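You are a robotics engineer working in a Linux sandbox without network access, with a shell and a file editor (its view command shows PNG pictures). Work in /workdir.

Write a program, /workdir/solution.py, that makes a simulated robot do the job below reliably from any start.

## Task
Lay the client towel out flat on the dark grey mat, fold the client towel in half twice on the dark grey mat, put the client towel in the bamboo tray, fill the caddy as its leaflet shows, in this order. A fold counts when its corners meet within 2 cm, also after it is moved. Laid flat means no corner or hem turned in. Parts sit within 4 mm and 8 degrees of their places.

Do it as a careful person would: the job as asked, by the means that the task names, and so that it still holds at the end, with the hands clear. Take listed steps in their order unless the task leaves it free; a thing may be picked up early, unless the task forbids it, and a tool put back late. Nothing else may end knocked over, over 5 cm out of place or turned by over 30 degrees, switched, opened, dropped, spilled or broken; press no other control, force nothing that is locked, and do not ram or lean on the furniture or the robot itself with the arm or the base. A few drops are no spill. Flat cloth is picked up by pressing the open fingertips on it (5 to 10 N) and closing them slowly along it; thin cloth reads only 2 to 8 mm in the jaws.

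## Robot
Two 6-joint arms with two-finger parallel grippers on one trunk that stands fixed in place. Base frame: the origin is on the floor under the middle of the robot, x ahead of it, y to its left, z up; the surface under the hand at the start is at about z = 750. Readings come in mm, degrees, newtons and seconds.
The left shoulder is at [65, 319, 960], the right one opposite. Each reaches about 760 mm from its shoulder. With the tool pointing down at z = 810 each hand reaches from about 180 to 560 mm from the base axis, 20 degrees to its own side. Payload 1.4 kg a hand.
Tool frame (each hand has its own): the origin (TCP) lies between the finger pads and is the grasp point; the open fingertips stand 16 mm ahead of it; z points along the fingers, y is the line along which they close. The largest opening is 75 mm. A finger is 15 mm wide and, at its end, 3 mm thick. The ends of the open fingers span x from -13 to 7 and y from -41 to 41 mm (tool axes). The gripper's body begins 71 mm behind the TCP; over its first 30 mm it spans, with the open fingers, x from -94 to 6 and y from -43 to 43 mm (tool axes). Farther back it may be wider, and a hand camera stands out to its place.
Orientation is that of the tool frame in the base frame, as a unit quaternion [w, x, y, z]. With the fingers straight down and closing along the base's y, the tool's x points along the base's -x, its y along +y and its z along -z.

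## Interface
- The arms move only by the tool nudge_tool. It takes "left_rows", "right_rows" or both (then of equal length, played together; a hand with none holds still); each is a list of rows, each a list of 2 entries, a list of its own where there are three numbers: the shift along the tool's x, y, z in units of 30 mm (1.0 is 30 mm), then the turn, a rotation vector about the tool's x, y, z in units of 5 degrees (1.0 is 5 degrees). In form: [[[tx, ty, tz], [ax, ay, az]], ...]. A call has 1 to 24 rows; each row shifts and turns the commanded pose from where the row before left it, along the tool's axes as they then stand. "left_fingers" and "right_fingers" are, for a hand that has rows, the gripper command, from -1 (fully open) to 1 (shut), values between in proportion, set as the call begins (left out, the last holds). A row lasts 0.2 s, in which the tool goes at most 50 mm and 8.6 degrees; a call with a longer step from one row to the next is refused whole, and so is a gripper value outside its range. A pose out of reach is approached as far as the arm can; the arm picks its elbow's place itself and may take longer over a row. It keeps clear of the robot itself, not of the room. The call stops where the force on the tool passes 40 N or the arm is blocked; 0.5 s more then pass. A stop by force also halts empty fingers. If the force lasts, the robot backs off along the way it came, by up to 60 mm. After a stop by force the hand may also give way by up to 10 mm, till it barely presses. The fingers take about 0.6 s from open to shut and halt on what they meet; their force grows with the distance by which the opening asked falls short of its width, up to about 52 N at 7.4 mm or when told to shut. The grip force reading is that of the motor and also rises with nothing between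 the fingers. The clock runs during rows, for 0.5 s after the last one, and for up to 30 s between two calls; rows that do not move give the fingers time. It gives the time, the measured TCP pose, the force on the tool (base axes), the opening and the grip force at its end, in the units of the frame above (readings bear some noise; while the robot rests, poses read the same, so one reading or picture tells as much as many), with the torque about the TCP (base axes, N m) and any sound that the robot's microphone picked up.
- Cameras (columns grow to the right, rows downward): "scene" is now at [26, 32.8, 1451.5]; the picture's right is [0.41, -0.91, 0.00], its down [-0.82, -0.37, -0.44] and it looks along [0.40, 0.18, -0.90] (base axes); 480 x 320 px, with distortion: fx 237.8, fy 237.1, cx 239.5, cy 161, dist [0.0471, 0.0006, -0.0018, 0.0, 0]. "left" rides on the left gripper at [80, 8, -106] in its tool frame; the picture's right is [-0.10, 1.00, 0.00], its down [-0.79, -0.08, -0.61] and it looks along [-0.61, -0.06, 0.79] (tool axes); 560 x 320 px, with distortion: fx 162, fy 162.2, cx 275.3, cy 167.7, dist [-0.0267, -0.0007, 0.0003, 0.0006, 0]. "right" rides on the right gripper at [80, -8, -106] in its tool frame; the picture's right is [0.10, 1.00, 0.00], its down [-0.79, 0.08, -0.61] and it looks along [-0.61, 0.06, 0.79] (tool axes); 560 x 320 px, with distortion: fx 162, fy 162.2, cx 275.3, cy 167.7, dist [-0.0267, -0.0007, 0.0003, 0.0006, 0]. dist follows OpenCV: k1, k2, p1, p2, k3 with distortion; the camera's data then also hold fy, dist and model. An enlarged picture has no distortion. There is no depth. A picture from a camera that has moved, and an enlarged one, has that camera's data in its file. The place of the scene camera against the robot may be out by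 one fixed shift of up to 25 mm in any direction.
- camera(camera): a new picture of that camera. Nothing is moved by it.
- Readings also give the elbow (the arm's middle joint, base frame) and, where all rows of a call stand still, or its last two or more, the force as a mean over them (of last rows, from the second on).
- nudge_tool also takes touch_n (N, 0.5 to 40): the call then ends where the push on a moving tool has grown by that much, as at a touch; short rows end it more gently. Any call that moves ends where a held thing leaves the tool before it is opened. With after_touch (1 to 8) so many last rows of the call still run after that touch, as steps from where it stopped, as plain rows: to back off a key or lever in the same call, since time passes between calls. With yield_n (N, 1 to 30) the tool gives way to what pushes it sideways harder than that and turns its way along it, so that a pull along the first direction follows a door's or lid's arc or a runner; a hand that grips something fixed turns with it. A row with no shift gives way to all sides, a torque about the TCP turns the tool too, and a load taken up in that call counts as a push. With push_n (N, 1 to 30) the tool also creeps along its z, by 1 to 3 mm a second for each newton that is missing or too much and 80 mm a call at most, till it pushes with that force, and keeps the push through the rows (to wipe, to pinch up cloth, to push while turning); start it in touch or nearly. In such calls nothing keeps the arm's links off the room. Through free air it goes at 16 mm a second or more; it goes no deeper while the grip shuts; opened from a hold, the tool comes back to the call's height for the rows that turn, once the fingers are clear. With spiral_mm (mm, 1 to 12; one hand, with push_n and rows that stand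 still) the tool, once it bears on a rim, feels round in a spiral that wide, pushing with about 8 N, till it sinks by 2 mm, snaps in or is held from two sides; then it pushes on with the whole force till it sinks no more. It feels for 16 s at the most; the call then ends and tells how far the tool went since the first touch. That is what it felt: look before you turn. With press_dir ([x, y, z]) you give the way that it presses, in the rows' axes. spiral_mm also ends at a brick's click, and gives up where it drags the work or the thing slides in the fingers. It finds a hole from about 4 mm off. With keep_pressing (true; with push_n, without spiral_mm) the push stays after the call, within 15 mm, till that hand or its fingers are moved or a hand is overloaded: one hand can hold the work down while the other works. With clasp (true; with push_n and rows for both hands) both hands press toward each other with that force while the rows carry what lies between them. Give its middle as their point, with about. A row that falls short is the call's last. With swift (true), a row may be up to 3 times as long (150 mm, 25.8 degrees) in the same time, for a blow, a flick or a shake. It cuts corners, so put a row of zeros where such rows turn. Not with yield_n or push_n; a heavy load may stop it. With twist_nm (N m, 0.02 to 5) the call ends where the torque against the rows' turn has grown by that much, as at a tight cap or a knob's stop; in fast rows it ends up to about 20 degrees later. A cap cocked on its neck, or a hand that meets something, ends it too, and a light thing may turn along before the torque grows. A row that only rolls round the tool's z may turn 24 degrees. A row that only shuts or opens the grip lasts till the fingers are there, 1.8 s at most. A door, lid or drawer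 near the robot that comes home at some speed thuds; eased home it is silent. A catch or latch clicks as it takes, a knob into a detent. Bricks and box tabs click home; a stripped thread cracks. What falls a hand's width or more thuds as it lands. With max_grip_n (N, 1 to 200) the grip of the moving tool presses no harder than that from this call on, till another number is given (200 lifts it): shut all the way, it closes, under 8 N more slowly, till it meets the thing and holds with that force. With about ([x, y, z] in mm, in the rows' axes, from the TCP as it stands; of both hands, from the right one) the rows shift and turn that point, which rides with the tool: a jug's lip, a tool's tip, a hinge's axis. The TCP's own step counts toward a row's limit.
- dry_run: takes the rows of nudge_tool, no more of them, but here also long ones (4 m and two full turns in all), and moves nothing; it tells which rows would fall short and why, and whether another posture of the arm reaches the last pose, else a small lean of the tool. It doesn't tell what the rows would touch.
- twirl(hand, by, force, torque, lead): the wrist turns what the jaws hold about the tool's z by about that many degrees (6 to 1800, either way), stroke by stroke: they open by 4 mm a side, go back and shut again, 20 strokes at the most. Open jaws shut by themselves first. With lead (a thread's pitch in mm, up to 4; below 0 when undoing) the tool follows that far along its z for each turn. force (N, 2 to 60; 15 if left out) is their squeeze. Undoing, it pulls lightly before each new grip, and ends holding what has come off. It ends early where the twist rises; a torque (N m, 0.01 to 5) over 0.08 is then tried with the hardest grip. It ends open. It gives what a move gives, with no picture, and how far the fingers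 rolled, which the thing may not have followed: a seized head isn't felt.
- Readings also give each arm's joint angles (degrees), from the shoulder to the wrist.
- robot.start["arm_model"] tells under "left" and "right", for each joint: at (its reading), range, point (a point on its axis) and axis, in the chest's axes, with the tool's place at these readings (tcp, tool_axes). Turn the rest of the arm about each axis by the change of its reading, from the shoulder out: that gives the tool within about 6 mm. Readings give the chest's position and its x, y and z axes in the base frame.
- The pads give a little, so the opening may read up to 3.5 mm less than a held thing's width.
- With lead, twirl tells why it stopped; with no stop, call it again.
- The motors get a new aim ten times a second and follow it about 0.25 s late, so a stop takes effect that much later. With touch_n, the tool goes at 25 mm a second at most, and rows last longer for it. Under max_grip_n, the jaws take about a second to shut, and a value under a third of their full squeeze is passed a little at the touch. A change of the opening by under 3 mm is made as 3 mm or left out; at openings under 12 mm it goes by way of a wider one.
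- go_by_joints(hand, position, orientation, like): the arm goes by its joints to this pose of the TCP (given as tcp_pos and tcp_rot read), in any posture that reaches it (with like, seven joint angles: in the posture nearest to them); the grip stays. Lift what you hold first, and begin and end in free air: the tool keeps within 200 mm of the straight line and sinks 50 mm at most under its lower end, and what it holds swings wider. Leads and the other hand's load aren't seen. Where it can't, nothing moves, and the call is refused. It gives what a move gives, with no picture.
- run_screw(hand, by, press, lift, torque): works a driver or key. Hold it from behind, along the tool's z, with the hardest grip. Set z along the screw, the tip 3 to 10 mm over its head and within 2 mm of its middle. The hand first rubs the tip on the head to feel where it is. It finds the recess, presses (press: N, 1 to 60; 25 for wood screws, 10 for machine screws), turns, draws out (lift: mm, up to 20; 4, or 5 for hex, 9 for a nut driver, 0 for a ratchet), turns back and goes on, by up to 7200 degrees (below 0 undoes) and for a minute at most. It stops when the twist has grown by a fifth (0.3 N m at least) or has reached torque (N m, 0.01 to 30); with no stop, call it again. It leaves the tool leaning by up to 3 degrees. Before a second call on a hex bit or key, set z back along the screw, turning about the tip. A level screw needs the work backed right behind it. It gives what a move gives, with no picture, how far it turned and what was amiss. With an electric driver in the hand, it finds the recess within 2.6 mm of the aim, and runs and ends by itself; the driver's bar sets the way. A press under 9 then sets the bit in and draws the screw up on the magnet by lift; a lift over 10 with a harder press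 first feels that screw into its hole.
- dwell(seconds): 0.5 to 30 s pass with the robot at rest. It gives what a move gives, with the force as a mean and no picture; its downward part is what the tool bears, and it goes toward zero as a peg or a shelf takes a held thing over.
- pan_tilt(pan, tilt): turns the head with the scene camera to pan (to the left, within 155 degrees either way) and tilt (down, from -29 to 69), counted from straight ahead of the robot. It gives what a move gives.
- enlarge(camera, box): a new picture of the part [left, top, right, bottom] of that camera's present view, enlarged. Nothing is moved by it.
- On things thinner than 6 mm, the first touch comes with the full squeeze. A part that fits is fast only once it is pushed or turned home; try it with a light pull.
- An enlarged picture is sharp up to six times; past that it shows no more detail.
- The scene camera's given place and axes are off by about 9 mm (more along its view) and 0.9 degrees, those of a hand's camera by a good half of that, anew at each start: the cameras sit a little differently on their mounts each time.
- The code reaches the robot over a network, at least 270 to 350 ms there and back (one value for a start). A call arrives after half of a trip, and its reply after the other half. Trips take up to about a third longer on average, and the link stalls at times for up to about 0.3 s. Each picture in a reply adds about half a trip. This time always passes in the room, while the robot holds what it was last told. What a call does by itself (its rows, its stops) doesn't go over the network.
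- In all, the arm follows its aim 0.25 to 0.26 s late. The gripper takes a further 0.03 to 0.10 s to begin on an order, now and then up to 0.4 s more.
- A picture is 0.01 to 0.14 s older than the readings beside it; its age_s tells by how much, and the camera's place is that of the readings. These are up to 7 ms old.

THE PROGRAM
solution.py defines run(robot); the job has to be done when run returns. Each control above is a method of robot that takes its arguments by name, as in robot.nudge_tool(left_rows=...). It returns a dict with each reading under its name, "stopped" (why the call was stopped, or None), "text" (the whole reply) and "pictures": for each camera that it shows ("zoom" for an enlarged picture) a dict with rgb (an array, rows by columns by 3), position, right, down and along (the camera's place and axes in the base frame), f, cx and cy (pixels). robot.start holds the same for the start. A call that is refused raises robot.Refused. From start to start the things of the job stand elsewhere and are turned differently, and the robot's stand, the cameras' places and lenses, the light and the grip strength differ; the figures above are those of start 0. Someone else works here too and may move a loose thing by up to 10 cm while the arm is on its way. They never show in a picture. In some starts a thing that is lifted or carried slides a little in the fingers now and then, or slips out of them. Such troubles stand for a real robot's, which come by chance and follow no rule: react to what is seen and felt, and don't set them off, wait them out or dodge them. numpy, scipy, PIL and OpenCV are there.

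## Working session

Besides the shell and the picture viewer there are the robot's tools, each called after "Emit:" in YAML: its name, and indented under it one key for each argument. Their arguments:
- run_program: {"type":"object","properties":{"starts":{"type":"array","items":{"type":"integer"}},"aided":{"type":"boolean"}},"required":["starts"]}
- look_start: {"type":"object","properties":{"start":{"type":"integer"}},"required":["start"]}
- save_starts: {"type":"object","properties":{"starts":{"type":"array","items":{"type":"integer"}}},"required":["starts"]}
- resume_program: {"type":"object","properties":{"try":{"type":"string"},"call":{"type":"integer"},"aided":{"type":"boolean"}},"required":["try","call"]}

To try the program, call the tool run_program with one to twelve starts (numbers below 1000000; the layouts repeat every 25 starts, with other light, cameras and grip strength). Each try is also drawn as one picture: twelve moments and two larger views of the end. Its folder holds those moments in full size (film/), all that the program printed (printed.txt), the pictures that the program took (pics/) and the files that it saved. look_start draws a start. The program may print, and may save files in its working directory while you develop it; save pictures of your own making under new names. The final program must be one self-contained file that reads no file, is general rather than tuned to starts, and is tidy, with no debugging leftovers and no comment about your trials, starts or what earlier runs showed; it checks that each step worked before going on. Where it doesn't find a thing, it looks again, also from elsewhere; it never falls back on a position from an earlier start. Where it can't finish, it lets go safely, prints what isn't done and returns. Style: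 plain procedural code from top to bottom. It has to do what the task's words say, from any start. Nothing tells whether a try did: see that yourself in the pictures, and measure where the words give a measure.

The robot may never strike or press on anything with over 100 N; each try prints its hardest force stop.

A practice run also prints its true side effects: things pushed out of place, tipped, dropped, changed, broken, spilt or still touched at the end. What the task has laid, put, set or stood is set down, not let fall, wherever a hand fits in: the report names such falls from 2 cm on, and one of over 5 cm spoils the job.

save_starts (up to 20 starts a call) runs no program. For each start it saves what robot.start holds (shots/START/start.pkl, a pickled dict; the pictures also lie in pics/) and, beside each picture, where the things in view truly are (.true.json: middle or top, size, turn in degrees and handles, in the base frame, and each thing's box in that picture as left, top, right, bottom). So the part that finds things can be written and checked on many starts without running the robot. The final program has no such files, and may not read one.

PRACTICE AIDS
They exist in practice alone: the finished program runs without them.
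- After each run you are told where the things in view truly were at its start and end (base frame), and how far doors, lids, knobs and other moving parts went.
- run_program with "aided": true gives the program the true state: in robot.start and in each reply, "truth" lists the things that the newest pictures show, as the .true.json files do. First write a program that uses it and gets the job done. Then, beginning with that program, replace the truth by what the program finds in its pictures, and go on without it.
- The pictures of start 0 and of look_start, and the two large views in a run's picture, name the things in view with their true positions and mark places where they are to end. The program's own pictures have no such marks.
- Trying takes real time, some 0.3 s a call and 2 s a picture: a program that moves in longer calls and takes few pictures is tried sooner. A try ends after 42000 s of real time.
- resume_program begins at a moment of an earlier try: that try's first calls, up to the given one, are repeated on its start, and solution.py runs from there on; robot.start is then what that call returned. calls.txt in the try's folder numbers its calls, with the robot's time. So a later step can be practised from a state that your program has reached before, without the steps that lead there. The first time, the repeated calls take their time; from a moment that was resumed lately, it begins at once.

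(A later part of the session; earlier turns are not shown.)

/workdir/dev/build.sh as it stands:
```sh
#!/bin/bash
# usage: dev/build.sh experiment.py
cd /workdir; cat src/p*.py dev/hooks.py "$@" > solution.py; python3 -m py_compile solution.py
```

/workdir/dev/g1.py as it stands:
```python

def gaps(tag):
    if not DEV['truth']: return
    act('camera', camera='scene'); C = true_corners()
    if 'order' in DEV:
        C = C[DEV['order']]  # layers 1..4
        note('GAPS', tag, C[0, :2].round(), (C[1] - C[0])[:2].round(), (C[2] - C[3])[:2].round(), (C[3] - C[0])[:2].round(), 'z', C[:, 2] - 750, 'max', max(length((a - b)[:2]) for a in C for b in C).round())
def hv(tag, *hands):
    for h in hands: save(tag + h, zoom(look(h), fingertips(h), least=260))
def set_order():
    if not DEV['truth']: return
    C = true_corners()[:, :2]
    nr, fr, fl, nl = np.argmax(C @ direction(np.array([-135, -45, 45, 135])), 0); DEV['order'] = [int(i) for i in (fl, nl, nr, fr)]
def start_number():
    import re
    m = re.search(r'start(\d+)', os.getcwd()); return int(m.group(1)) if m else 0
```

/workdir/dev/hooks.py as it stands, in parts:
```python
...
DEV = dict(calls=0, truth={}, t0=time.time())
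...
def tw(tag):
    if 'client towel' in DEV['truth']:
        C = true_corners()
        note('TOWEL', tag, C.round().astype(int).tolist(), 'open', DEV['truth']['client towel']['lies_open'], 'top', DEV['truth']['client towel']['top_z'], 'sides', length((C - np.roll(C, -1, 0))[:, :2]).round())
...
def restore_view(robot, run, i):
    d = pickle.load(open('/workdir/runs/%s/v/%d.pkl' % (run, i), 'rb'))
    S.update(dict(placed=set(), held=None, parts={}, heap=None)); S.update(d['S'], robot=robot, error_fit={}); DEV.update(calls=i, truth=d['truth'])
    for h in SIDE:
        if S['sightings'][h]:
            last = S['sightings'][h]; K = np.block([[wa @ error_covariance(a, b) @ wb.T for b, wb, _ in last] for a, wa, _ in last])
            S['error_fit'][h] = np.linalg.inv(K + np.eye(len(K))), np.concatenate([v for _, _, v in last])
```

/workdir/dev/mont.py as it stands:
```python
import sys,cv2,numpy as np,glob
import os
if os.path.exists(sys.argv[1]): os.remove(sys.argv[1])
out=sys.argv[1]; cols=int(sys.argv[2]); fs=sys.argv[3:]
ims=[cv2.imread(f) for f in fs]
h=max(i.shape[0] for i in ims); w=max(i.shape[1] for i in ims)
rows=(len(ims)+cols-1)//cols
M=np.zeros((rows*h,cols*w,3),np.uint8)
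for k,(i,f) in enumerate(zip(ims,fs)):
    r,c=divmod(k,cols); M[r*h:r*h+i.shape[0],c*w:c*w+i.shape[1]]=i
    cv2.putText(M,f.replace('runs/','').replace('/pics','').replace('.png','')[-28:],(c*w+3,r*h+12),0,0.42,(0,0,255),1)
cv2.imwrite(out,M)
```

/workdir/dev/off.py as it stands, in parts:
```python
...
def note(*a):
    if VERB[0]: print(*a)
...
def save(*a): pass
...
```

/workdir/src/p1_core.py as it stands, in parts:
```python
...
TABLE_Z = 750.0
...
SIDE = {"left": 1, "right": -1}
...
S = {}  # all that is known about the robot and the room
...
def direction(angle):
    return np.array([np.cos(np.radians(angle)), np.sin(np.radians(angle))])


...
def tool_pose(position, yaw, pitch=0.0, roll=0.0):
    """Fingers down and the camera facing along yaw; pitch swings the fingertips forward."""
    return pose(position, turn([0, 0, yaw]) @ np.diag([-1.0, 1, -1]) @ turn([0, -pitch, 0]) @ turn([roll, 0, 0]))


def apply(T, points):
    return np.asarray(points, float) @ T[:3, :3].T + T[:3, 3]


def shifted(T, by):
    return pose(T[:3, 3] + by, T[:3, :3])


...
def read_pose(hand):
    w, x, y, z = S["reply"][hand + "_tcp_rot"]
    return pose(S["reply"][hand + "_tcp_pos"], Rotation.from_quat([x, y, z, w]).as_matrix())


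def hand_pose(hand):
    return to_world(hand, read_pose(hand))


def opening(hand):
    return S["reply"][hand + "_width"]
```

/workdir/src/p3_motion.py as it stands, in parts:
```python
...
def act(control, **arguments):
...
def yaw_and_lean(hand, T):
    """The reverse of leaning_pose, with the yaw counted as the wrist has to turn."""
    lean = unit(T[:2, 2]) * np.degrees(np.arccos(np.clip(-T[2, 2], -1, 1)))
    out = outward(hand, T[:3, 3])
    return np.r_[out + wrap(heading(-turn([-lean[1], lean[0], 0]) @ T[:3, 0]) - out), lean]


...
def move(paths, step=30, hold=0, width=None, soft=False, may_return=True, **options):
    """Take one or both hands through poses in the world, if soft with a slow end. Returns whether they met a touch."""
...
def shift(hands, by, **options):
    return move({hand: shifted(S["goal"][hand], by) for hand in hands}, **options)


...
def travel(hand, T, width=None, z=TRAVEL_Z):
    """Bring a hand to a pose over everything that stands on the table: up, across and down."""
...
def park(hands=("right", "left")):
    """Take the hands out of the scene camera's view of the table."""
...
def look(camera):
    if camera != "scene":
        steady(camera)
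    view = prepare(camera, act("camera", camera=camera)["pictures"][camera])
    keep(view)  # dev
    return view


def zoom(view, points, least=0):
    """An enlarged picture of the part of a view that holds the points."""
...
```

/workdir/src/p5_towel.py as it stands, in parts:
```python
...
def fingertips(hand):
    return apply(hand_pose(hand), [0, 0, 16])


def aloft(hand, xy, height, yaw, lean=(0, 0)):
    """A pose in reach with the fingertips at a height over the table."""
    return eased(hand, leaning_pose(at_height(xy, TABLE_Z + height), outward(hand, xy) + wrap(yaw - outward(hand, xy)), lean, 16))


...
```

```bash
cd /workdir && sed -n 1,201p src/p1_core.py
```

```text
"""Spread and fold the client towel, lay it in the tray, then fill the manicure caddy.

Lengths are in mm, angles in degrees, poses are 4 x 4 matrices. The "world" frame is the base frame as fixed by
the mat in the scene camera. The arms' readings differ from it; that difference is learnt from the hand cameras.
"""
from contextlib import suppress
from itertools import chain, combinations

import cv2
import numpy as np
from scipy.ndimage import gaussian_filter, gaussian_filter1d, maximum_filter1d, minimum_filter1d
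from scipy.optimize import least_squares
from scipy.spatial.transform import Rotation

TABLE_Z = 750.0
BOARD_Z = 758.0
TRAY_Z = 763.5  # where its rounded rim shows as an edge
TRAY_FLOOR_Z = 754.0
CADDY_Z = 782.0
HOLE_Z = 764.0
TRAVEL_Z = 900.0
CARRY_Z = 935.0
MAT_SIZE = (390, 470)
TRAY_SIZE = (270, 220)
BOARD_SIZE = (320, 200)
CADDY_SIZE = (184, 98)
HOLE_RADIUS = 15.4
HOLES = np.array([[-69, 24], [-23, 24], [23, 24], [69, 24], [-50, -24], [0, -24], [50, -24]], float)

SIDE = {"left": 1, "right": -1}
JOINT_RANGE = np.array([[-148, 173], [-88, 118], [2, 175], [-88, 88], [2, 178], [-118, 118]], float)
UPPER_ARM, FOREARM, WRIST_LINK = 264.0, 252.3, 74.1
FINGER = ((16, -8, 3), (-15, -30, 9), (-42, -52, 18), (-71, -94, 30))  # along the tool: z, rear edge x, thickness
GRIPPER_BODY = np.array([[x, y, z] for x, z, half in ((-94, -71, 45), (6, -71, 45), (-120, -155, 40), (103, -101, 19)) for y in (-half, half)])
UP = np.array([0.0, 0.0, 1.0])

S = {}  # all that is known about the robot and the room


class Failed(Exception):
    """A step could not be done."""


# ---------------------------------------------------------------- geometry

def unit(v):
    v = np.asarray(v, float)
    return v / (np.linalg.norm(v, axis=-1, keepdims=True) + 1e-12)


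def length(v):
    return np.linalg.norm(v, axis=-1)


def heading(v):
    return np.degrees(np.arctan2(v[1], v[0]))


def direction(angle):
    return np.array([np.cos(np.radians(angle)), np.sin(np.radians(angle))])


def wrap(angle):
    return (angle + 180) % 360 - 180


def at_height(xy, z):
    xy = np.asarray(xy, float)[..., :2]
    return np.concatenate([xy, np.full(xy.shape[:-1] + (1,), float(z))], -1)


def turn(vector):
    return cv2.Rodrigues(np.radians(np.asarray(vector, float)))[0]


def turn_vector(R):
    return Rotation.from_matrix(R).as_rotvec(degrees=True)


def pose(position, R=None):
    T = np.eye(4)
    T[:3, 3] = position
    if R is not None:
        T[:3, :3] = R
    return T


def flat_pose(place, z):
    return pose([place[0], place[1], z], turn([0, 0, place[2]]))


def tool_pose(position, yaw, pitch=0.0, roll=0.0):
    """Fingers down and the camera facing along yaw; pitch swings the fingertips forward."""
    return pose(position, turn([0, 0, yaw]) @ np.diag([-1.0, 1, -1]) @ turn([0, -pitch, 0]) @ turn([roll, 0, 0]))


def apply(T, points):
    return np.asarray(points, float) @ T[:3, :3].T + T[:3, 3]


def shifted(T, by):
    return pose(T[:3, 3] + by, T[:3, :3])


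def offset(T, change):
    """T shifted by change[:3] and turned about its own origin by change[3:], both in the base's axes."""
    return pose(T[:3, 3] + change[:3], turn(change[3:6]) @ T[:3, :3])


def difference(A, B):
    """The change that takes A to B."""
    return np.r_[B[:3, 3] - A[:3, 3], turn_vector(B[:3, :3] @ A[:3, :3].T)]


# ---------------------------------------------------------------- the arms and the errors of their readings

def solve_arm(hand, T):
    """Joint angles for a tool pose, the room left to their limits (negative: out of reach) and the links' frames."""
    side, R = SIDE[hand], T[:3, :3]
    foot = np.array([60.0, 300 * side, 960])
    wrist = T[:3, 3] - R @ [44.3, 0, 166.3]
    out = unit((wrist - foot) * [1, 1, 0])
    across = np.array([-out[1], out[0], 0])
    link = unit(R[:, 2] - across * (R[:, 2] @ across))
    link_angle = np.arctan2(link @ out, link[2]) % (2 * np.pi)
    level = out * link[2] - UP * (link @ out)
    shoulder, knuckle = foot + 20 * out, wrist - WRIST_LINK * link
    span = length(knuckle - shoulder)
    bend = np.arccos(np.clip((span ** 2 - UPPER_ARM ** 2 - FOREARM ** 2) / (2 * UPPER_ARM * FOREARM), -1, 1))
    lean = (np.arctan2((knuckle - shoulder) @ out, (knuckle - shoulder)[2])
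            - np.arctan2(FOREARM * np.sin(bend), UPPER_ARM + FOREARM * np.cos(bend)))
    swing = np.arccos(np.clip(-side * R[:, 2] @ across, -1, 1))
    spin = side * np.arctan2(level @ R[:, 1], level @ R[:, 0])
    joints = np.degrees([-side * np.arctan2(out[1], out[0]), lean, bend, link_angle - lean - bend, swing, spin])
    joints += [0, 0, 13.76, -13.76, 0, 0]
    room = min((joints - JOINT_RANGE[:, 0]).min(), (JOINT_RANGE[:, 1] - joints).min(), UPPER_ARM + FOREARM - 2.5 - span)
    elbow = shoulder + UPPER_ARM * (out * np.sin(lean) + UP * np.cos(lean))
    frames = [(foot, np.array([[1.0, 0, 0], [0, 0, -1], [0, 1, 0]]))]
    for origin, angle in ((shoulder, 0), (elbow, lean), (knuckle, lean + bend)):
        frames.append((origin, np.c_[out, across, UP] @ turn([0, np.degrees(angle), 0])))
    frames += [(wrist, np.c_[link, level, across]), (wrist, R[:, [1, 2, 0]])]
    return joints, room, frames


def error_terms(hand, T):
    """How a typical flaw of each link would displace the tool at the read pose T (each joint turns about y)."""
    joints, _, frames = solve_arm(hand, T)
    blocks = []
    for (origin, R), shift, tilt, zero in zip(frames, (20, 3, 3, 3, 2, 2), (1, .5, .5, .5, .5, .8), (2, 1.5, 1.5, 3, 2, 2)):
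        axes = R * [tilt, zero, tilt]
        lever = np.radians(np.cross(axes.T, T[:3, 3] - origin).T)
        blocks.append(np.block([[R * shift, lever], [np.zeros((3, 3)), axes]]))
    return joints, np.hstack(blocks)


def error_covariance(a, b):
    nearness = np.exp(-0.5 * np.sum(((a[0] - b[0]) / [30, 30, 40, 40, 40, 90]) ** 2))
    play = np.array([.6, .6, .4, .12, .12, .15]) * (a is b)
    return a[1] @ b[1].T + np.diag(nearness * np.array([2, 2, 2, .25, .25, .25]) ** 2 + play ** 2)


def learn_error(hand, T, weights, values):
    """Add a sighting: at the read pose T, weights @ error = values, with noise of unit size."""
    seen = S["sightings"][hand]
    seen.append((error_terms(hand, T), weights, values))
    K = np.block([[wa @ error_covariance(a, b) @ wb.T for b, wb, _ in seen] for a, wa, _ in seen])
    S["error_fit"][hand] = np.linalg.inv(K + np.eye(len(K))), np.concatenate([v for _, _, v in seen])


def expected_error(hand, T):
    """Mean and covariance of the change from the read pose T to the pose in the world."""
    here, seen = error_terms(hand, T), S["sightings"][hand]
    if not seen:
        return np.zeros(6), error_covariance(here, here)
    inverse, values = S["error_fit"][hand]
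    k = np.hstack([error_covariance(here, there) @ weights.T for there, weights, _ in seen])
    gain = k @ inverse
    return gain @ values, error_covariance(here, here) - gain @ k.T


def to_world(hand, T):
    return offset(T, expected_error(hand, T)[0])


def to_reading(hand, T):
    guess = offset(T, -expected_error(hand, T)[0])
    return offset(T, -expected_error(hand, guess)[0])


def read_pose(hand):
    w, x, y, z = S["reply"][hand + "_tcp_rot"]
    return pose(S["reply"][hand + "_tcp_pos"], Rotation.from_quat([x, y, z, w]).as_matrix())


def hand_pose(hand):
    return to_world(hand, read_pose(hand))


def opening(hand):
    return S["reply"][hand + "_width"]
```

```bash
cd /workdir && grep -n "" runs/085_start198/log.txt | awk -F'[:|]' '$2>=420 && $2<=475' | cut -c1-230; sed -n 446,468p runs/085_start198/calls.txt | cut -c1-260; sed -n 1,140p src/p2_vision.py
```

```text
148:422|957s TOWEL state [[307, 27, 753], [298, 425, 755], [534, 420, 753], [476, 47, 753]] open 0.83 top 771.0 sides [397. 236. 377. 171.]
149:422|957s SEEN 0.88 [([307, 27], 92), ([532, 41], 97), ([568, 431], 84), ([298, 425], 98)]
150:422|957s FLAT? [306.4  27.5 532.6  41.9 567.8 431.3 298.1 424.8] [226.7 391.  269.7 397.4] [True, True, True, True] 12.61 -5.19
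151:422|957s hems [(0.99, array([307.,  27.]), array([298., 425.])), (0.96, array([532.,  41.]), array([568., 431.]))]
152:422|957s LAY corners True
153:425|968s       swinging [-0.1 -0.1 -0.7] [32.2, 64.6, 0.0, 36.4, 57.7, 61.1, -51.0]
154:427|969s locate right [ 1.2 -1.3 -5.6 -0.9  0.5  0.7] [ 0.6 -1.7 -1.   0.   0.  -0.3] [231] 5
155:432|981s pinch right [519.1  47.4 763.1] [89.9  0.1 35. ] [0.2 3.7 7.5] [-0.6  3.9  4.2] shut [0.2 9.9 4.4] w 7.2
156:436|993s locate left [ 5.7  5.6  4.8  0.9 -3.8 -1.2] [ 3.1  0.  -0.5 -0.  -0.1 -0. ] [80] 6
157:442|1006s pinch left [553.2 417.7 766. ] [-97.   0.   0.] [-2.   0.2  5.9] [-2.7  0.8  2.5] shut [-10.1   4.5   2.6] w 13.6
158:445|1013s TOWEL sheet [[559, 10, 867], [565, 403, 828], [570, 401, 1049], [573, 39, 1033]] open 0.12 top 1069.0 sides [393.   5. 362.  32.]
159:468|1067s TROUBLE the towel is not in sight
160:469|1067s TROUBLE the towel is not in sight
161:470|1067s TROUBLE the towel is not in sight
162:471|1067s TROUBLE the towel is not in sight
163:472|1067s TROUBLE the towel is not in sight
164:474|1074s again tray [ 377.6 -231.3   86.8] [ 377.5 -227.5   86.8] 0.81
446 1019.6 s nudge_tool
447 1021.9 s nudge_tool
448 1023.2 s nudge_tool
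449 1024.7 s nudge_tool
450 1026.5 s nudge_tool
451 1028.0 s nudge_tool
452 1034.2 s nudge_tool
453 1036.0 s nudge_tool
454 1037.7 s nudge_tool
455 1039.3 s nudge_tool
456 1040.8 s nudge_tool
457 1042.5 s nudge_tool
458 1044.2 s nudge_tool
459 1045.9 s nudge_tool
460 1047.6 s nudge_tool
461 1049.1 s nudge_tool
462 1050.3 s go_by_joints
463 1055.0 s nudge_tool
464 1056.5 s nudge_tool
465 1057.6 s go_by_joints
466 1063.3 s nudge_tool
467 1066.9 s nudge_tool
468 1067.2 s camera

# ---------------------------------------------------------------- pictures

def given_pose(picture):
    U, _, V = np.linalg.svd(np.c_[picture["right"], picture["down"], picture["along"]])
    return pose(picture["position"], U @ V)


def prepare(camera, picture):
    """Add the camera's pose in the world and the colours relative to the table top to a picture."""
    view = dict(picture, camera=camera)
    if camera == "scene":
        view["pose"] = S["scene_fix"] @ given_pose(picture)
    else:
        view["reading"] = given_pose(picture) @ np.linalg.inv(S["given_mount"][camera])
        view["pose"] = to_world(camera, view["reading"]) @ S["mount"][camera]
    view["image"] = cv2.GaussianBlur(picture["rgb"].astype(np.float32), (0, 0), 0.8)
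    if camera not in S["white"]:
        x, y = np.meshgrid(np.arange(250, 750, 8), np.arange(-350, 350, 8))
        colours = sample(view["image"], project(view, at_height(np.c_[x.ravel(), y.ravel()], TABLE_Z)))
        colours = colours[colours.min(1) > 0.7 * colours.max(1)]
        level = colours.sum(1) / np.percentile(colours.sum(1), 93)
        S["white"][camera] = np.median(colours[level > 0.75], 0)
        if S["white"][camera].max() > 240:  # overexposed: go by the mat
            S["white"][camera] = np.median(colours[(level > 0.35) & (level < 0.75)], 0) / [.505, .53, .568]
    view["image"] /= S["white"][camera]
    view["bare"] = view["image"].copy()
    if camera != "scene":
        view["image"][gripper_mask(view)] = np.nan
    return view


def gripper_mask(view):
    """The pixels of a hand's picture that its own gripper covers."""
    half = opening(view["camera"]) / 2
    parts = [[[x, y, z] for x, z in ((10, -69), (10, -110), (-94, -69), (-94, -170)) for y in (-46, 46)]]
    for sign in (1, -1):
        parts += [[[x, sign * (half + y), z] for z, back, thick in FINGER[k:k + 2] for x in (7.5, back) for y in (-1.5, thick + 1.5)]
                  for k in range(len(FINGER) - 1)]
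    mask = np.zeros(view["rgb"].shape[:2], np.uint8)
    for part in parts:
        cv2.fillConvexPoly(mask, cv2.convexHull(project(view, part, S["mount"][view["camera"]]).astype(np.int32)), 1)
    return cv2.dilate(mask, np.ones((3, 3), np.uint8)) > 0


def project(view, points, camera_pose=None):
    T = view["pose"] if camera_pose is None else camera_pose
    local = (np.asarray(points, float) - T[:3, 3]) @ T[:3, :3]
    flat = local[..., :2] / np.maximum(local[..., 2:], 1.0)
    if view.get("dist") is not None:
        k1, k2, p1, p2 = view["dist"][:4]
        x, y = np.clip(flat[..., 0], -3, 3), np.clip(flat[..., 1], -3, 3)
        r2 = np.minimum(x * x + y * y, 7.0)
        skew = np.stack([2 * p1 * x * y + p2 * (r2 + 2 * x * x), p1 * (r2 + 2 * y * y) + 2 * p2 * x * y], -1)
        flat = flat * (1 + k1 * r2 + k2 * r2 * r2)[..., None] + skew
    return flat * [view["f"], view.get("fy", view["f"])] + [view["cx"], view["cy"]]


def rays(view, pixels):
    """Directions through pixels, in the camera's own axes."""
    K = np.array([[view["f"], 0, view["cx"]], [0, view.get("fy", view["f"]), view["cy"]], [0, 0, 1]])
    dist = np.zeros(5) if view.get("dist") is None else np.asarray(view["dist"], float)
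    flat = cv2.undistortPoints(np.asarray(pixels, float).reshape(-1, 1, 2), K, dist)
    return at_height(flat.reshape(np.shape(pixels)), 1)


def on_plane(view, pixels, z):
    eye, ways = view["pose"][:3, 3], rays(view, pixels) @ view["pose"][:3, :3].T
    return eye + ways * (z - eye[2]) / ways[..., 2:]


def sample(image, pixels):
    """The image's values at the pixels; NaN outside of it."""
    grid = np.clip(pixels, -9999, 9999).astype(np.float32).reshape(len(pixels), -1, 2)
    values = cv2.remap(np.asarray(image, np.float32), grid, None, cv2.INTER_LINEAR, borderValue=(np.nan,) * 4)
    return values.reshape(np.shape(pixels)[:-1] + np.shape(image)[2:])


def hue_saturation_value(colours):
    flat = np.nan_to_num(np.asarray(colours, np.float32)).reshape(-1, 1, 3)
    return np.moveaxis(cv2.cvtColor(flat, cv2.COLOR_RGB2HSV).reshape(np.shape(colours)), -1, 0)


def has_colour(colours, name):
    hue, spread, saturations, values = COLOURS[name]
    h, s, v = hue_saturation_value(colours)
    return (abs(wrap(h - hue)) <= spread) & (s >= saturations[0]) & (s <= saturations[1]) & (v > values[0]) & (v < values[1])


def shows(view, colours, name):
    """Like has_colour, but allows for the caddy's top being burnt out in a bright picture."""
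    if name != "caddy":
        return has_colour(colours, name)
    burnt = np.nan_to_num(colours[..., 0]) * S["white"][view["camera"]][0] > 247
    return has_colour(colours, name) | has_colour(colours, "pale pink") | burnt


COLOURS = {  # hue, its spread, range of saturation, range of brightness
    "mat": (0, 180, (0, .3), (.22, .72)),
    "table": (0, 180, (0, .13), (.68, 9)),
    "caddy": (335, 28, (.1, .42), (.85, 9)),
    "pale pink": (315, 50, (.055, .42), (1.03, 9)),
    "pink": (340, 35, (.08, .55), (.15, 9)),
    "tray": (33, 16, (.3, .9), (.25, 9)),
    "towel": (168, 22, (.22, 1), (.1, 9)),
    "board": (48, 30, (.05, .25), (.65, 9)),
    "white": (0, 180, (0, .15), (.55, 9)),
    "grey": (0, 180, (0, .2), (.18, 9)),
    "red": (355, 14, (.5, 1), (.15, 9)),
    "black": (0, 180, (0, .45), (0, .33)),
    "dark": (0, 180, (0, .45), (0, .43)),
    "blue": (215, 16, (.35, 1), (.15, 9)),
    "amber": (38, 13, (.48, 1), (.2, 9)),
    "copper": (18, 14, (.25, .7), (.2, 9)),
    "purple": (283, 24, (.22, .75), (.15, 9)),
}


def biggest_patch(mask):
    count, labels, stats, _ = cv2.connectedComponentsWithStats(mask.astype(np.uint8))
    return labels == 1 + np.argmax(stats[1:, cv2.CC_STAT_AREA]) if count > 1 else labels > 0


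def rectangle_rim(size, spacing, inset):
    """Points along the sides of a rectangle, with their outward normals."""
    points, normals = [], []
    for axis in (0, 1):
        for sign in (1, -1):
            for t in np.arange(inset - size[1 - axis] / 2, size[1 - axis] / 2 - inset + 1e-6, spacing):
                normals.append(sign * np.eye(3)[axis])
                points.append(normals[-1] * size[axis] / 2 + t * np.eye(3)[1 - axis])
    return np.array(points), np.array(normals)


def rim_of(name):
    """The edges of a flat thing in its own frame, with outward normals, and the height at which they lie."""
    if name == "mat":
        return rectangle_rim(MAT_SIZE, 7, 10) + (TABLE_Z,)
    if name == "tray":
        return rectangle_rim(TRAY_SIZE, 7, 15) + (TRAY_Z,)
```

View /workdir/runs/085_start198/film.png

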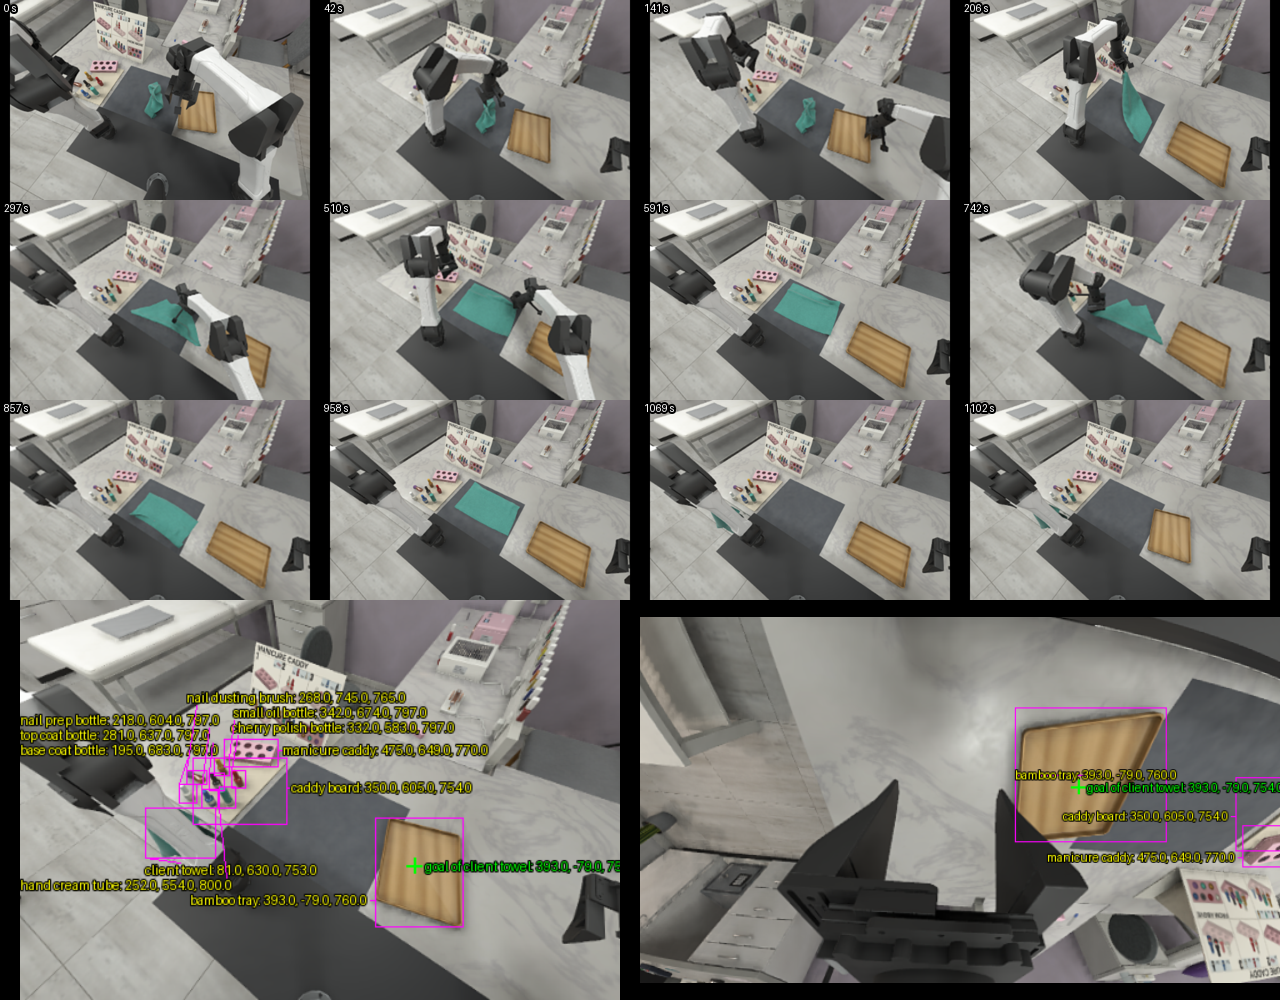

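```bash
cd /workdir && cat > dev/r.py <<'E'
def st(tag):
    v = look('scene'); tw(tag); save(tag, v); save(tag + 'h', look('left')); save(tag + 'z', zoom(look('left'), fingertips('left'), least=170)); note('   tips', fingertips('left'), opening('left'))
    return DEV['truth']['client towel']['top_z'] > fingertips('left')[2] - 30
def run(robot):
    restore_view(robot, '085_start198', 445); S['reply'] = robot.start; DEV['calls'] = 461; DEV['stop'] = robot.start['time'] + 100
    for h in SIDE:
        S['aim'][h] = read_pose(h); S['goal'][h] = hand_pose(h); S['trim'][h] = np.zeros(6); S['adrift'][h] = True
    try:
        st('a'); save('r', zoom(look('right'), fingertips('right'), least=170)); park(['right'])
        up = tool_pose([320, S['mat'][1] + 120, 980], 70, 20)
        travel('left', up); st('b')
        shift(['left'], 0, hold=4, width=0); st('shut'); shift(['left'], 0, hold=4, width=75)
        if not st('c'): return
        rows = [[[0, 0, z], [0, 0, 0]] for z in (3, -3, 3, -3, 3, -3, 0)]
        act('nudge_tool', left_rows=rows, swift=True)
        if not st('d'): return
    except Exception:
        note(traceback.format_exc()[-600:])
E
dev/build.sh dev/g1.py dev/r.py
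```

```text
(no output)
```

Emit:
resume_program:
  try: "085_start198"
  call: 461
  aided: true

```text
start 198: the program ran to its end; ended at 1086 s after 32 calls; force stops 0; side effects: towel tray was pushed out of place; client towel is still touched; picture: runs/086_start198/film.png
truly, at the start (base frame, mm): client towel middle [359.0, 190.0, 778.0], its own corners [[267.0, 140.0, 753.0], [380.0, 215.0, 753.0], [505.0, 236.0, 753.0], [258.0, 163.0, 779.0]], 20% lying open; dark grey mat top [380.0, 250.0, 750.0], turned -90.0 degrees; bamboo tray top [393.0, -78.0, 754.0], turned -76.0 degrees; manicure caddy middle [475.0, 649.0, 770.0], turned -68.0 degrees; base coat bottle middle [195.0, 683.0, 797.0], turned -110.0 degrees; cherry polish bottle middle [332.0, 583.0, 797.0], turned 133.0 degrees; top coat bottle middle [281.0, 637.0, 797.0], turned -89.0 degrees; nail prep bottle middle [218.0, 604.0, 797.0], turned -74.0 degrees; small oil bottle middle [342.0, 674.0, 797.0], turned 118.0 degrees; hand cream tube middle [252.0, 554.0, 800.0], turned 67.0 degrees; nail dusting brush middle [268.0, 745.0, 765.0], turned -177.0 degrees; bamboo tray middle [393.0, -78.0, 760.0], turned -76.0 degrees; caddy board middle [350.0, 605.0, 754.0], turned -89.0 degrees
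truly, at the end (base frame, mm): client towel middle [339.0, 303.0, 811.0], its own corners [[419.0, 119.0, 753.0], [280.0, 449.0, 788.0], [317.0, 356.0, 958.0], [286.0, 173.0, 759.0]], 37% lying open; dark grey mat top [380.0, 250.0, 750.0], turned -90.0 degrees; bamboo tray top [383.0, -233.0, 754.0], turned -2.0 degrees; manicure caddy middle [475.0, 649.0, 770.0], turned -68.0 degrees; base coat bottle middle [195.0, 683.0, 797.0], turned -110.0 degrees; cherry polish bottle middle [332.0, 583.0, 797.0], turned 133.0 degrees; top coat bottle middle [281.0, 637.0, 797.0], turned -89.0 degrees; nail prep bottle middle [218.0, 604.0, 797.0], turned -74.0 degrees; small oil bottle middle [342.0, 674.0, 797.0], turned 118.0 degrees; hand cream tube middle [252.0, 554.0, 800.0], turned 67.0 degrees; nail dusting brush middle [268.0, 745.0, 765.0], turned -177.0 degrees; bamboo tray middle [383.0, -233.0, 760.0], turned -2.0 degrees; caddy board middle [350.0, 605.0, 754.0], turned -89.0 degrees
```

```bash
cd /workdir; ls runs | tail -3; cat runs/086_start198/log.txt | cut -c1-220; ls runs/086_start198/*.png; cat dev/m.sh
```

```text
085_start196
085_start198
086_start198
462|1049s TOWEL a [[432, 27, 753], [430, 424, 753], [226, 425, 799], [289, 51, 759]] open 0.75 top 830.0 sides [397. 204. 380. 145.]
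465|1049s    tips [247.9 414.4 801.5] 69.6
475|1070s TOWEL b [[410, 101, 753], [310, 455, 783], [320, 366, 960], [284, 168, 760]] open 0.37 top 987.0 sides [369.  90. 202. 143.]
478|1070s    tips [322.9 380.7 963.4] 69.6
480|1075s TOWEL shut [[421, 124, 753], [285, 459, 783], [316, 364, 961], [288, 177, 760]] open 0.39 top 992.0 sides [361. 100. 190. 143.]
483|1075s    tips [323.5 380.8 965. ] 6.4
485|1079s TOWEL c [[421, 124, 753], [291, 461, 791], [325, 362, 961], [288, 180, 759]] open 0.37 top 988.0 sides [361. 104. 186. 144.]
488|1079s    tips [323.3 380.4 965. ] 75.2
490|1084s TOWEL d [[420, 124, 753], [296, 464, 790], [322, 363, 958], [288, 181, 759]] open 0.36 top 986.0 sides [361. 104. 186. 144.]
493|1084s    tips [323.1 381.5 963.2] 75.2
runs/086_start198/film.png
runs/086_start198/s_462_a.png
runs/086_start198/s_463_ah.png
runs/086_start198/s_465_az.png
runs/086_start198/s_467_r.png
runs/086_start198/s_475_b.png
runs/086_start198/s_476_bh.png
runs/086_start198/s_478_bz.png
runs/086_start198/s_480_shut.png
runs/086_start198/s_481_shuth.png
runs/086_start198/s_483_shutz.png
runs/086_start198/s_485_c.png
runs/086_start198/s_486_ch.png
runs/086_start198/s_488_cz.png
runs/086_start198/s_490_d.png
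runs/086_start198/s_491_dh.png
runs/086_start198/s_493_dz.png
#!/bin/bash
# usage: m.sh cols scale files...
cd /workdir; c=$1; s=$2; shift; shift; python3 dev/mont.py my/a.png $c "$@" && python3 -c "
import cv2; m=cv2.imread('my/a.png'); cv2.imwrite('my/a.png',cv2.resize(m,None,fx=$s,fy=$s,interpolation=cv2.INTER_AREA))"
```

```bash
cd /workdir && d=runs/086_start198; dev/m.sh 3 0.8 $d/s_463_ah.png $d/s_465_az.png $d/s_467_r.png $d/s_475_b.png $d/s_476_bh.png $d/s_478_bz.png $d/s_483_shutz.png $d/s_491_dh.png $d/s_493_dz.png
```

```text
(no output)
```

View /workdir/my/a.png

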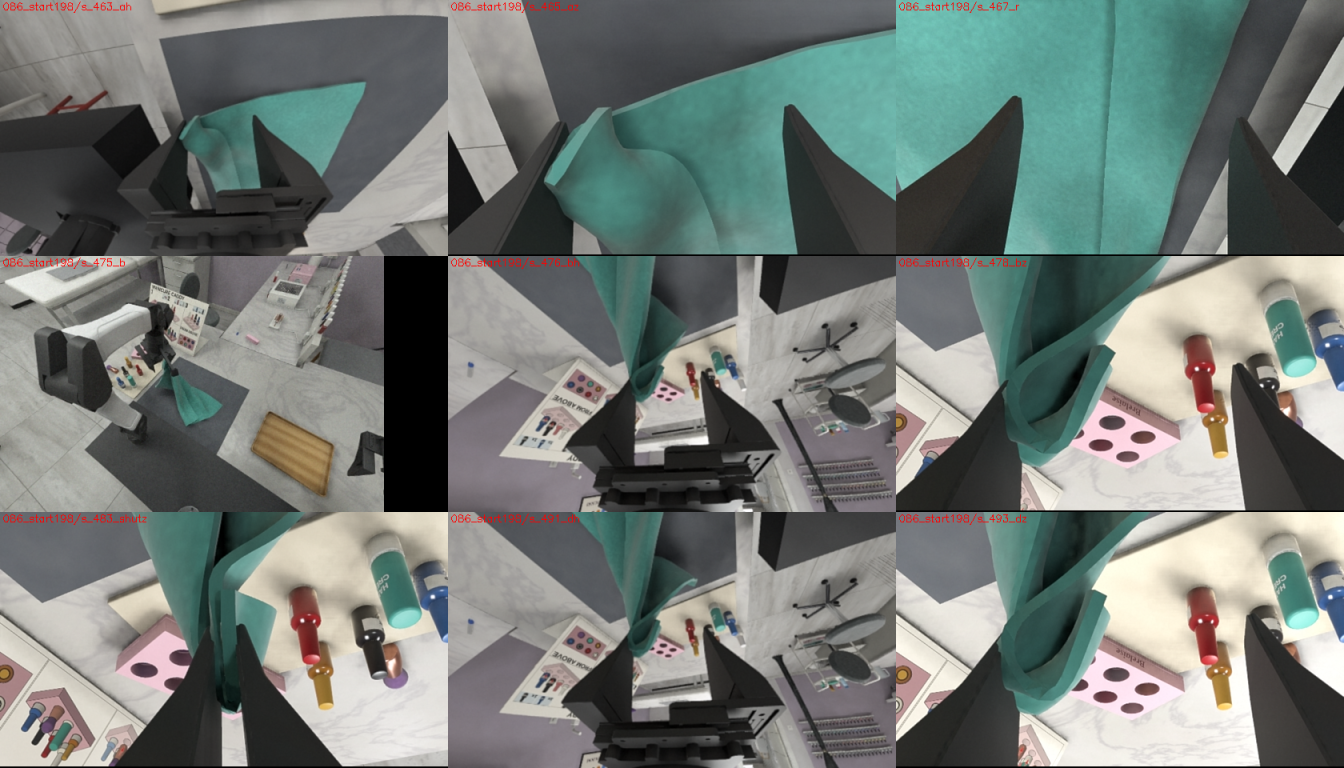

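```bash
cd /workdir && cat > dev/r.py <<'E'
def st(tag):
    shift(['left'], 0, hold=4, width=0); w = opening('left')
    v = look('scene'); tw(tag); save(tag + 'z', zoom(look('left'), fingertips('left'), least=170)); note('   tips', fingertips('left'), w)
    return DEV['truth']['client towel']['top_z'] > fingertips('left')[2] - 10
def strip(hand, sign, push):
    spot, yaw = fingertips(hand)[:2], yaw_and_lean(hand, S['goal'][hand])[0]
    way = sign * direction(yaw + 90)
    def at(far, height, width):
        T = aloft(hand, spot + far * way, height, yaw, 20 * way)
        return shifted(T, -sign * width / 2 * T[:3, 1])
    move({hand: [at(-20, 50, 0), at(0, 20, 0), at(25, 14, 0)]}, step=12)
    move({hand: at(25, -15, 0)}, step=4, touch_n=push)
    height = apply(S['goal'][hand], [0, 0, 16])[2] - TABLE_Z; note('  h', height, fingertips(hand), S['reply'][hand + '_ft_force'])
    for width in (25, 50, 75):
        move({hand: at(25, height, width)}, width=width, step=6); note('  f', opening(hand), S['reply'][hand + '_ft_force'], S['reply'][hand + '_grasp_force'])
    save('oz', zoom(look('left'), fingertips('left'), least=170))
    move({hand: aloft(hand, spot, 70, yaw)}, step=15)
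def run(robot):
    restore_view(robot, '085_start198', 445); S['reply'] = robot.start; DEV['calls'] = 461; DEV['stop'] = robot.start['time'] + 100
    for h in SIDE:
        S['aim'][h] = read_pose(h); S['goal'][h] = hand_pose(h); S['trim'][h] = np.zeros(6); S['adrift'][h] = True
    try:
        st('a'); park(['right'])
        travel('left', aloft('left', S['mat'][:2] + [-30, 60], 60, 0)); st('b')
        for sign in (1, -1, 1, -1):
            strip('left', sign, 12)
            if not st('s%d' % sign): return
    except Exception:
        note(traceback.format_exc()[-600:])
E
dev/build.sh dev/g1.py dev/r.py
```

```text
(no output)
```

Emit:
resume_program:
  try: "085_start198"
  call: 461
  aided: true

```text
start 198: the program ran to its end; ended at 1139 s after 63 calls; force stops 0; side effects: towel tray was pushed out of place; picture: runs/087_start198/film.png
truly, at the start (base frame, mm): client towel middle [359.0, 190.0, 778.0], its own corners [[267.0, 140.0, 753.0], [380.0, 215.0, 753.0], [505.0, 236.0, 753.0], [258.0, 163.0, 779.0]], 20% lying open; dark grey mat top [380.0, 250.0, 750.0], turned -90.0 degrees; bamboo tray top [393.0, -78.0, 754.0], turned -76.0 degrees; manicure caddy middle [475.0, 649.0, 770.0], turned -68.0 degrees; base coat bottle middle [195.0, 683.0, 797.0], turned -110.0 degrees; cherry polish bottle middle [332.0, 583.0, 797.0], turned 133.0 degrees; top coat bottle middle [281.0, 637.0, 797.0], turned -89.0 degrees; nail prep bottle middle [218.0, 604.0, 797.0], turned -74.0 degrees; small oil bottle middle [342.0, 674.0, 797.0], turned 118.0 degrees; hand cream tube middle [252.0, 554.0, 800.0], turned 67.0 degrees; nail dusting brush middle [268.0, 745.0, 765.0], turned -177.0 degrees; bamboo tray middle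 [393.0, -78.0, 760.0], turned -76.0 degrees; caddy board middle [350.0, 605.0, 754.0], turned -89.0 degrees
truly, at the end (base frame, mm): client towel middle [309.0, 254.0, 762.0], its own corners [[417.0, 85.0, 753.0], [324.0, 466.0, 755.0], [258.0, 356.0, 768.0], [269.0, 100.0, 759.0]], 45% lying open; dark grey mat top [380.0, 250.0, 750.0], turned -90.0 degrees; bamboo tray top [383.0, -233.0, 754.0], turned -2.0 degrees; manicure caddy middle [475.0, 649.0, 770.0], turned -68.0 degrees; base coat bottle middle [195.0, 683.0, 797.0], turned -110.0 degrees; cherry polish bottle middle [332.0, 583.0, 797.0], turned 133.0 degrees; top coat bottle middle [281.0, 637.0, 797.0], turned -89.0 degrees; nail prep bottle middle [218.0, 604.0, 797.0], turned -74.0 degrees; small oil bottle middle [342.0, 674.0, 797.0], turned 118.0 degrees; hand cream tube middle [252.0, 554.0, 800.0], turned 67.0 degrees; bamboo tray middle [383.0, -233.0, 760.0], turned -2.0 degrees; caddy board middle [350.0, 605.0, 754.0], turned -89.0 degrees
```

```bash
cd /workdir; d=$(ls -d runs/* | tail -1); cat $d/log.txt | cut -c1-200; dev/m.sh 3 0.7 $d/s_*.png
```

```text
463|1051s TOWEL a [[428, 28, 753], [431, 424, 754], [249, 434, 798], [282, 59, 759]] open 0.72 top 829.0 sides [396. 182. 377. 150.]
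465|1051s    tips [247.5 414.4 801.7] 5.6
474|1072s TOWEL b [[418, 61, 753], [378, 454, 755], [333, 318, 810], [271, 88, 759]] open 0.46 top 843.0 sides [395. 144. 238. 149.]
476|1072s    tips [352.4 317.8 812.1] 4.8
478|1078s   h 15.34 [345.6 341.7 764.9] [0.4, -3.1, 8.4]
479|1080s   f 24.8 [-1.6, 2.0, 8.5] 0.1
480|1081s   f 48.8 [0.1, 4.9, 13.1] 0.0
481|1083s   f 73.2 [2.0, 8.1, 22.2] 0.1
486|1088s TOWEL s1 [[415, 68, 753], [385, 451, 755], [320, 311, 823], [270, 99, 759]] open 0.46 top 845.0 sides [384. 154. 218. 148.]
488|1088s    tips [347.3 315.9 815.1] 5.2
490|1095s   h 15.91 [332.1 293.9 765. ] [3.1, 2.5, 8.2]
491|1096s   f 24.4 [0.3, -4.9, 11.4] 0.1
492|1098s   f 46.4 [3.4, -4.0, 22.3] 0.1
493|1099s   f 70.4 [4.1, -5.5, 27.8] 0.1
498|1104s TOWEL s-1 [[412, 63, 753], [377, 443, 754], [319, 317, 826], [268, 98, 759]] open 0.44 top 839.0 sides [381. 139. 225. 148.]
500|1104s    tips [335.6 316.3 814.5] 4.0
502|1111s   h 15.53 [306.9 344.2 764.2] [1.6, -2.1, 6.6]
503|1113s   f 24.4 [-1.0, 2.8, 8.8] 0.0
504|1114s   f 48.4 [1.5, 5.2, 15.0] 0.0
505|1116s   f 72.8 [5.4, 6.7, 25.5] 0.1
510|1121s TOWEL s1 [[412, 77, 753], [334, 454, 755], [307, 319, 827], [267, 110, 759]] open 0.44 top 836.0 sides [384. 137. 213. 148.]
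512|1121s    tips [316.5 318.4 815.3] 3.6
514|1128s   h 15.83 [279.7 297.6 764. ] [2.2, 1.5, 5.9]
515|1129s   f 24.0 [0.3, -3.5, 11.4] 0.0
516|1131s   f 49.2 [2.6, -5.8, 17.7] 0.1
517|1132s   f 73.6 [4.9, -6.9, 25.3] 0.1
522|1138s TOWEL s-1 [[417, 90, 753], [331, 473, 755], [263, 364, 768], [269, 108, 759]] open 0.45 top 801.0 sides [392. 128. 256. 149.]
524|1138s    tips [289.4 320.2 817.5] 0.0
```

View /workdir/my/a.png

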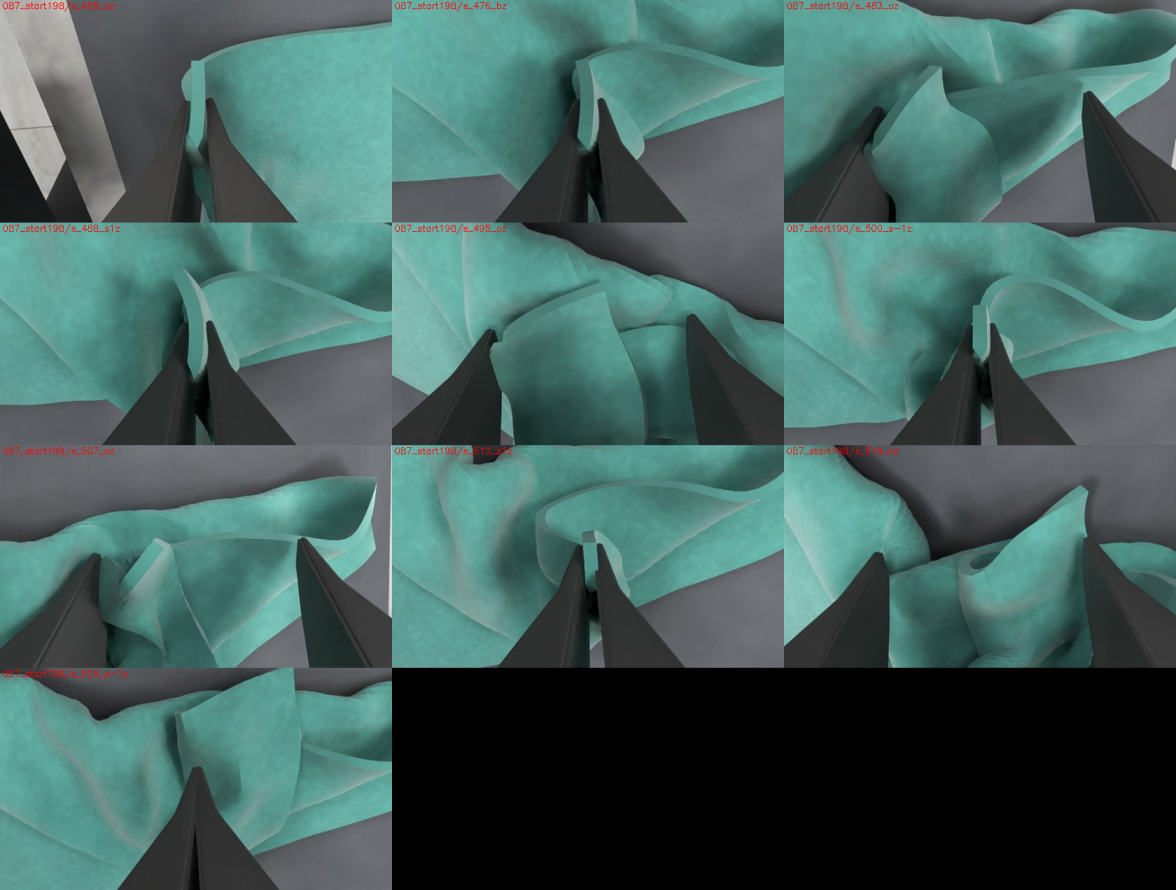

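```bash
cd /workdir && sed -i 's/shifted(T, -sign \* width/shifted(T, sign * width/; s/strip(.left., sign, 12)/strip("left", sign, 18)/' dev/r.py && dev/build.sh dev/g1.py dev/r.py
```

```text
(no output)
```

Emit:
resume_program:
  try: "085_start198"
  call: 461
  aided: true

```text
start 198: the program ran to its end; ended at 1140 s after 63 calls; force stops 0; side effects: towel tray was pushed out of place; picture: runs/088_start198/film.png
truly, at the start (base frame, mm): client towel middle [359.0, 190.0, 778.0], its own corners [[267.0, 140.0, 753.0], [380.0, 215.0, 753.0], [505.0, 236.0, 753.0], [258.0, 163.0, 779.0]], 20% lying open; dark grey mat top [380.0, 250.0, 750.0], turned -90.0 degrees; bamboo tray top [393.0, -78.0, 754.0], turned -76.0 degrees; manicure caddy middle [475.0, 649.0, 770.0], turned -68.0 degrees; base coat bottle middle [195.0, 683.0, 797.0], turned -110.0 degrees; cherry polish bottle middle [332.0, 583.0, 797.0], turned 133.0 degrees; top coat bottle middle [281.0, 637.0, 797.0], turned -89.0 degrees; nail prep bottle middle [218.0, 604.0, 797.0], turned -74.0 degrees; small oil bottle middle [342.0, 674.0, 797.0], turned 118.0 degrees; hand cream tube middle [252.0, 554.0, 800.0], turned 67.0 degrees; nail dusting brush middle [268.0, 745.0, 765.0], turned -177.0 degrees; bamboo tray middle [393.0, -78.0, 760.0], turned -76.0 degrees; caddy board middle [350.0, 605.0, 754.0], turned -89.0 degrees
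truly, at the end (base frame, mm): client towel middle [319.0, 253.0, 761.0], its own corners [[421.0, 85.0, 753.0], [349.0, 473.0, 763.0], [283.0, 322.0, 769.0], [273.0, 95.0, 759.0]], 46% lying open; dark grey mat top [380.0, 250.0, 750.0], turned -90.0 degrees; bamboo tray top [383.0, -233.0, 754.0], turned -2.0 degrees; manicure caddy middle [475.0, 649.0, 770.0], turned -68.0 degrees; base coat bottle middle [195.0, 683.0, 797.0], turned -110.0 degrees; cherry polish bottle middle [332.0, 583.0, 797.0], turned 133.0 degrees; top coat bottle middle [281.0, 637.0, 797.0], turned -89.0 degrees; nail prep bottle middle [218.0, 604.0, 797.0], turned -74.0 degrees; small oil bottle middle [342.0, 674.0, 797.0], turned 118.0 degrees; hand cream tube middle [252.0, 554.0, 800.0], turned 67.0 degrees; bamboo tray middle [383.0, -233.0, 760.0], turned -2.0 degrees; caddy board middle [350.0, 605.0, 754.0], turned -89.0 degrees
```

```bash
cd /workdir; d=$(ls -d runs/* | tail -1); cat $d/log.txt | cut -c1-200; dev/m.sh 3 0.6 $d/s_*.png
```

```text
463|1051s TOWEL a [[428, 28, 753], [431, 424, 754], [249, 434, 798], [282, 59, 759]] open 0.72 top 829.0 sides [396. 182. 377. 150.]
465|1051s    tips [247.5 414.4 801.7] 5.6
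474|1071s TOWEL b [[418, 61, 753], [378, 454, 755], [333, 317, 811], [271, 88, 759]] open 0.46 top 844.0 sides [395. 145. 237. 149.]
476|1071s    tips [352.5 317.6 813.1] 4.8
478|1078s   h 14.14 [345.2 343.4 763.7] [2.1, -3.6, 11.5]
479|1080s   f 25.2 [4.4, -3.8, 6.5] 0.0
480|1082s   f 50.0 [3.2, -2.8, 5.5] 0.1
481|1083s   f 75.2 [-0.3, -2.8, 5.1] 0.0
486|1088s TOWEL s1 [[422, 89, 753], [377, 478, 760], [320, 313, 821], [277, 110, 759]] open 0.46 top 845.0 sides [391. 175. 208. 146.]
488|1088s    tips [345.9 317.3 815.3] 5.2
490|1095s   h 14.11 [327.7 297.  763.1] [3.0, 4.7, 17.4]
491|1097s   f 24.8 [4.7, 5.5, 14.2] 0.0
492|1098s   f 46.0 [3.9, 4.1, 14.9] 0.0
493|1100s   f 72.4 [2.3, 3.5, 6.1] 0.0
498|1105s TOWEL s-1 [[414, 65, 753], [359, 445, 756], [305, 324, 808], [268, 97, 759]] open 0.45 top 833.0 sides [384. 133. 230. 149.]
500|1105s    tips [330.2 320.2 812. ] 7.6
502|1112s   h 16.53 [294.2 350.7 764.9] [3.1, -4.0, 16.0]
503|1114s   f 24.8 [3.9, -4.7, 11.3] 0.0
504|1115s   f 49.6 [4.7, -3.7, 9.8] 0.0
505|1116s   f 74.8 [4.2, -3.1, 11.2] 0.1
510|1122s TOWEL s1 [[421, 92, 753], [356, 480, 764], [278, 345, 775], [273, 103, 759]] open 0.47 top 808.0 sides [393. 156. 242. 148.]
512|1122s    tips [302.8 324.3 811.4] 0.0
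514|1128s   h 5.92 [260.2 305.6 753.8] [3.5, 3.6, 3.0]
515|1130s   f 24.8 [3.2, 3.7, 3.4] 0.0
516|1131s   f 50.0 [1.0, 1.8, 0.7] 0.0
517|1133s   f 74.8 [2.9, 1.8, 3.7] 0.0
522|1138s TOWEL s-1 [[421, 90, 753], [356, 480, 763], [287, 330, 769], [273, 103, 759]] open 0.46 top 803.0 sides [395. 165. 227. 148.]
524|1138s    tips [275.2 326.7 817. ] 0.0
```

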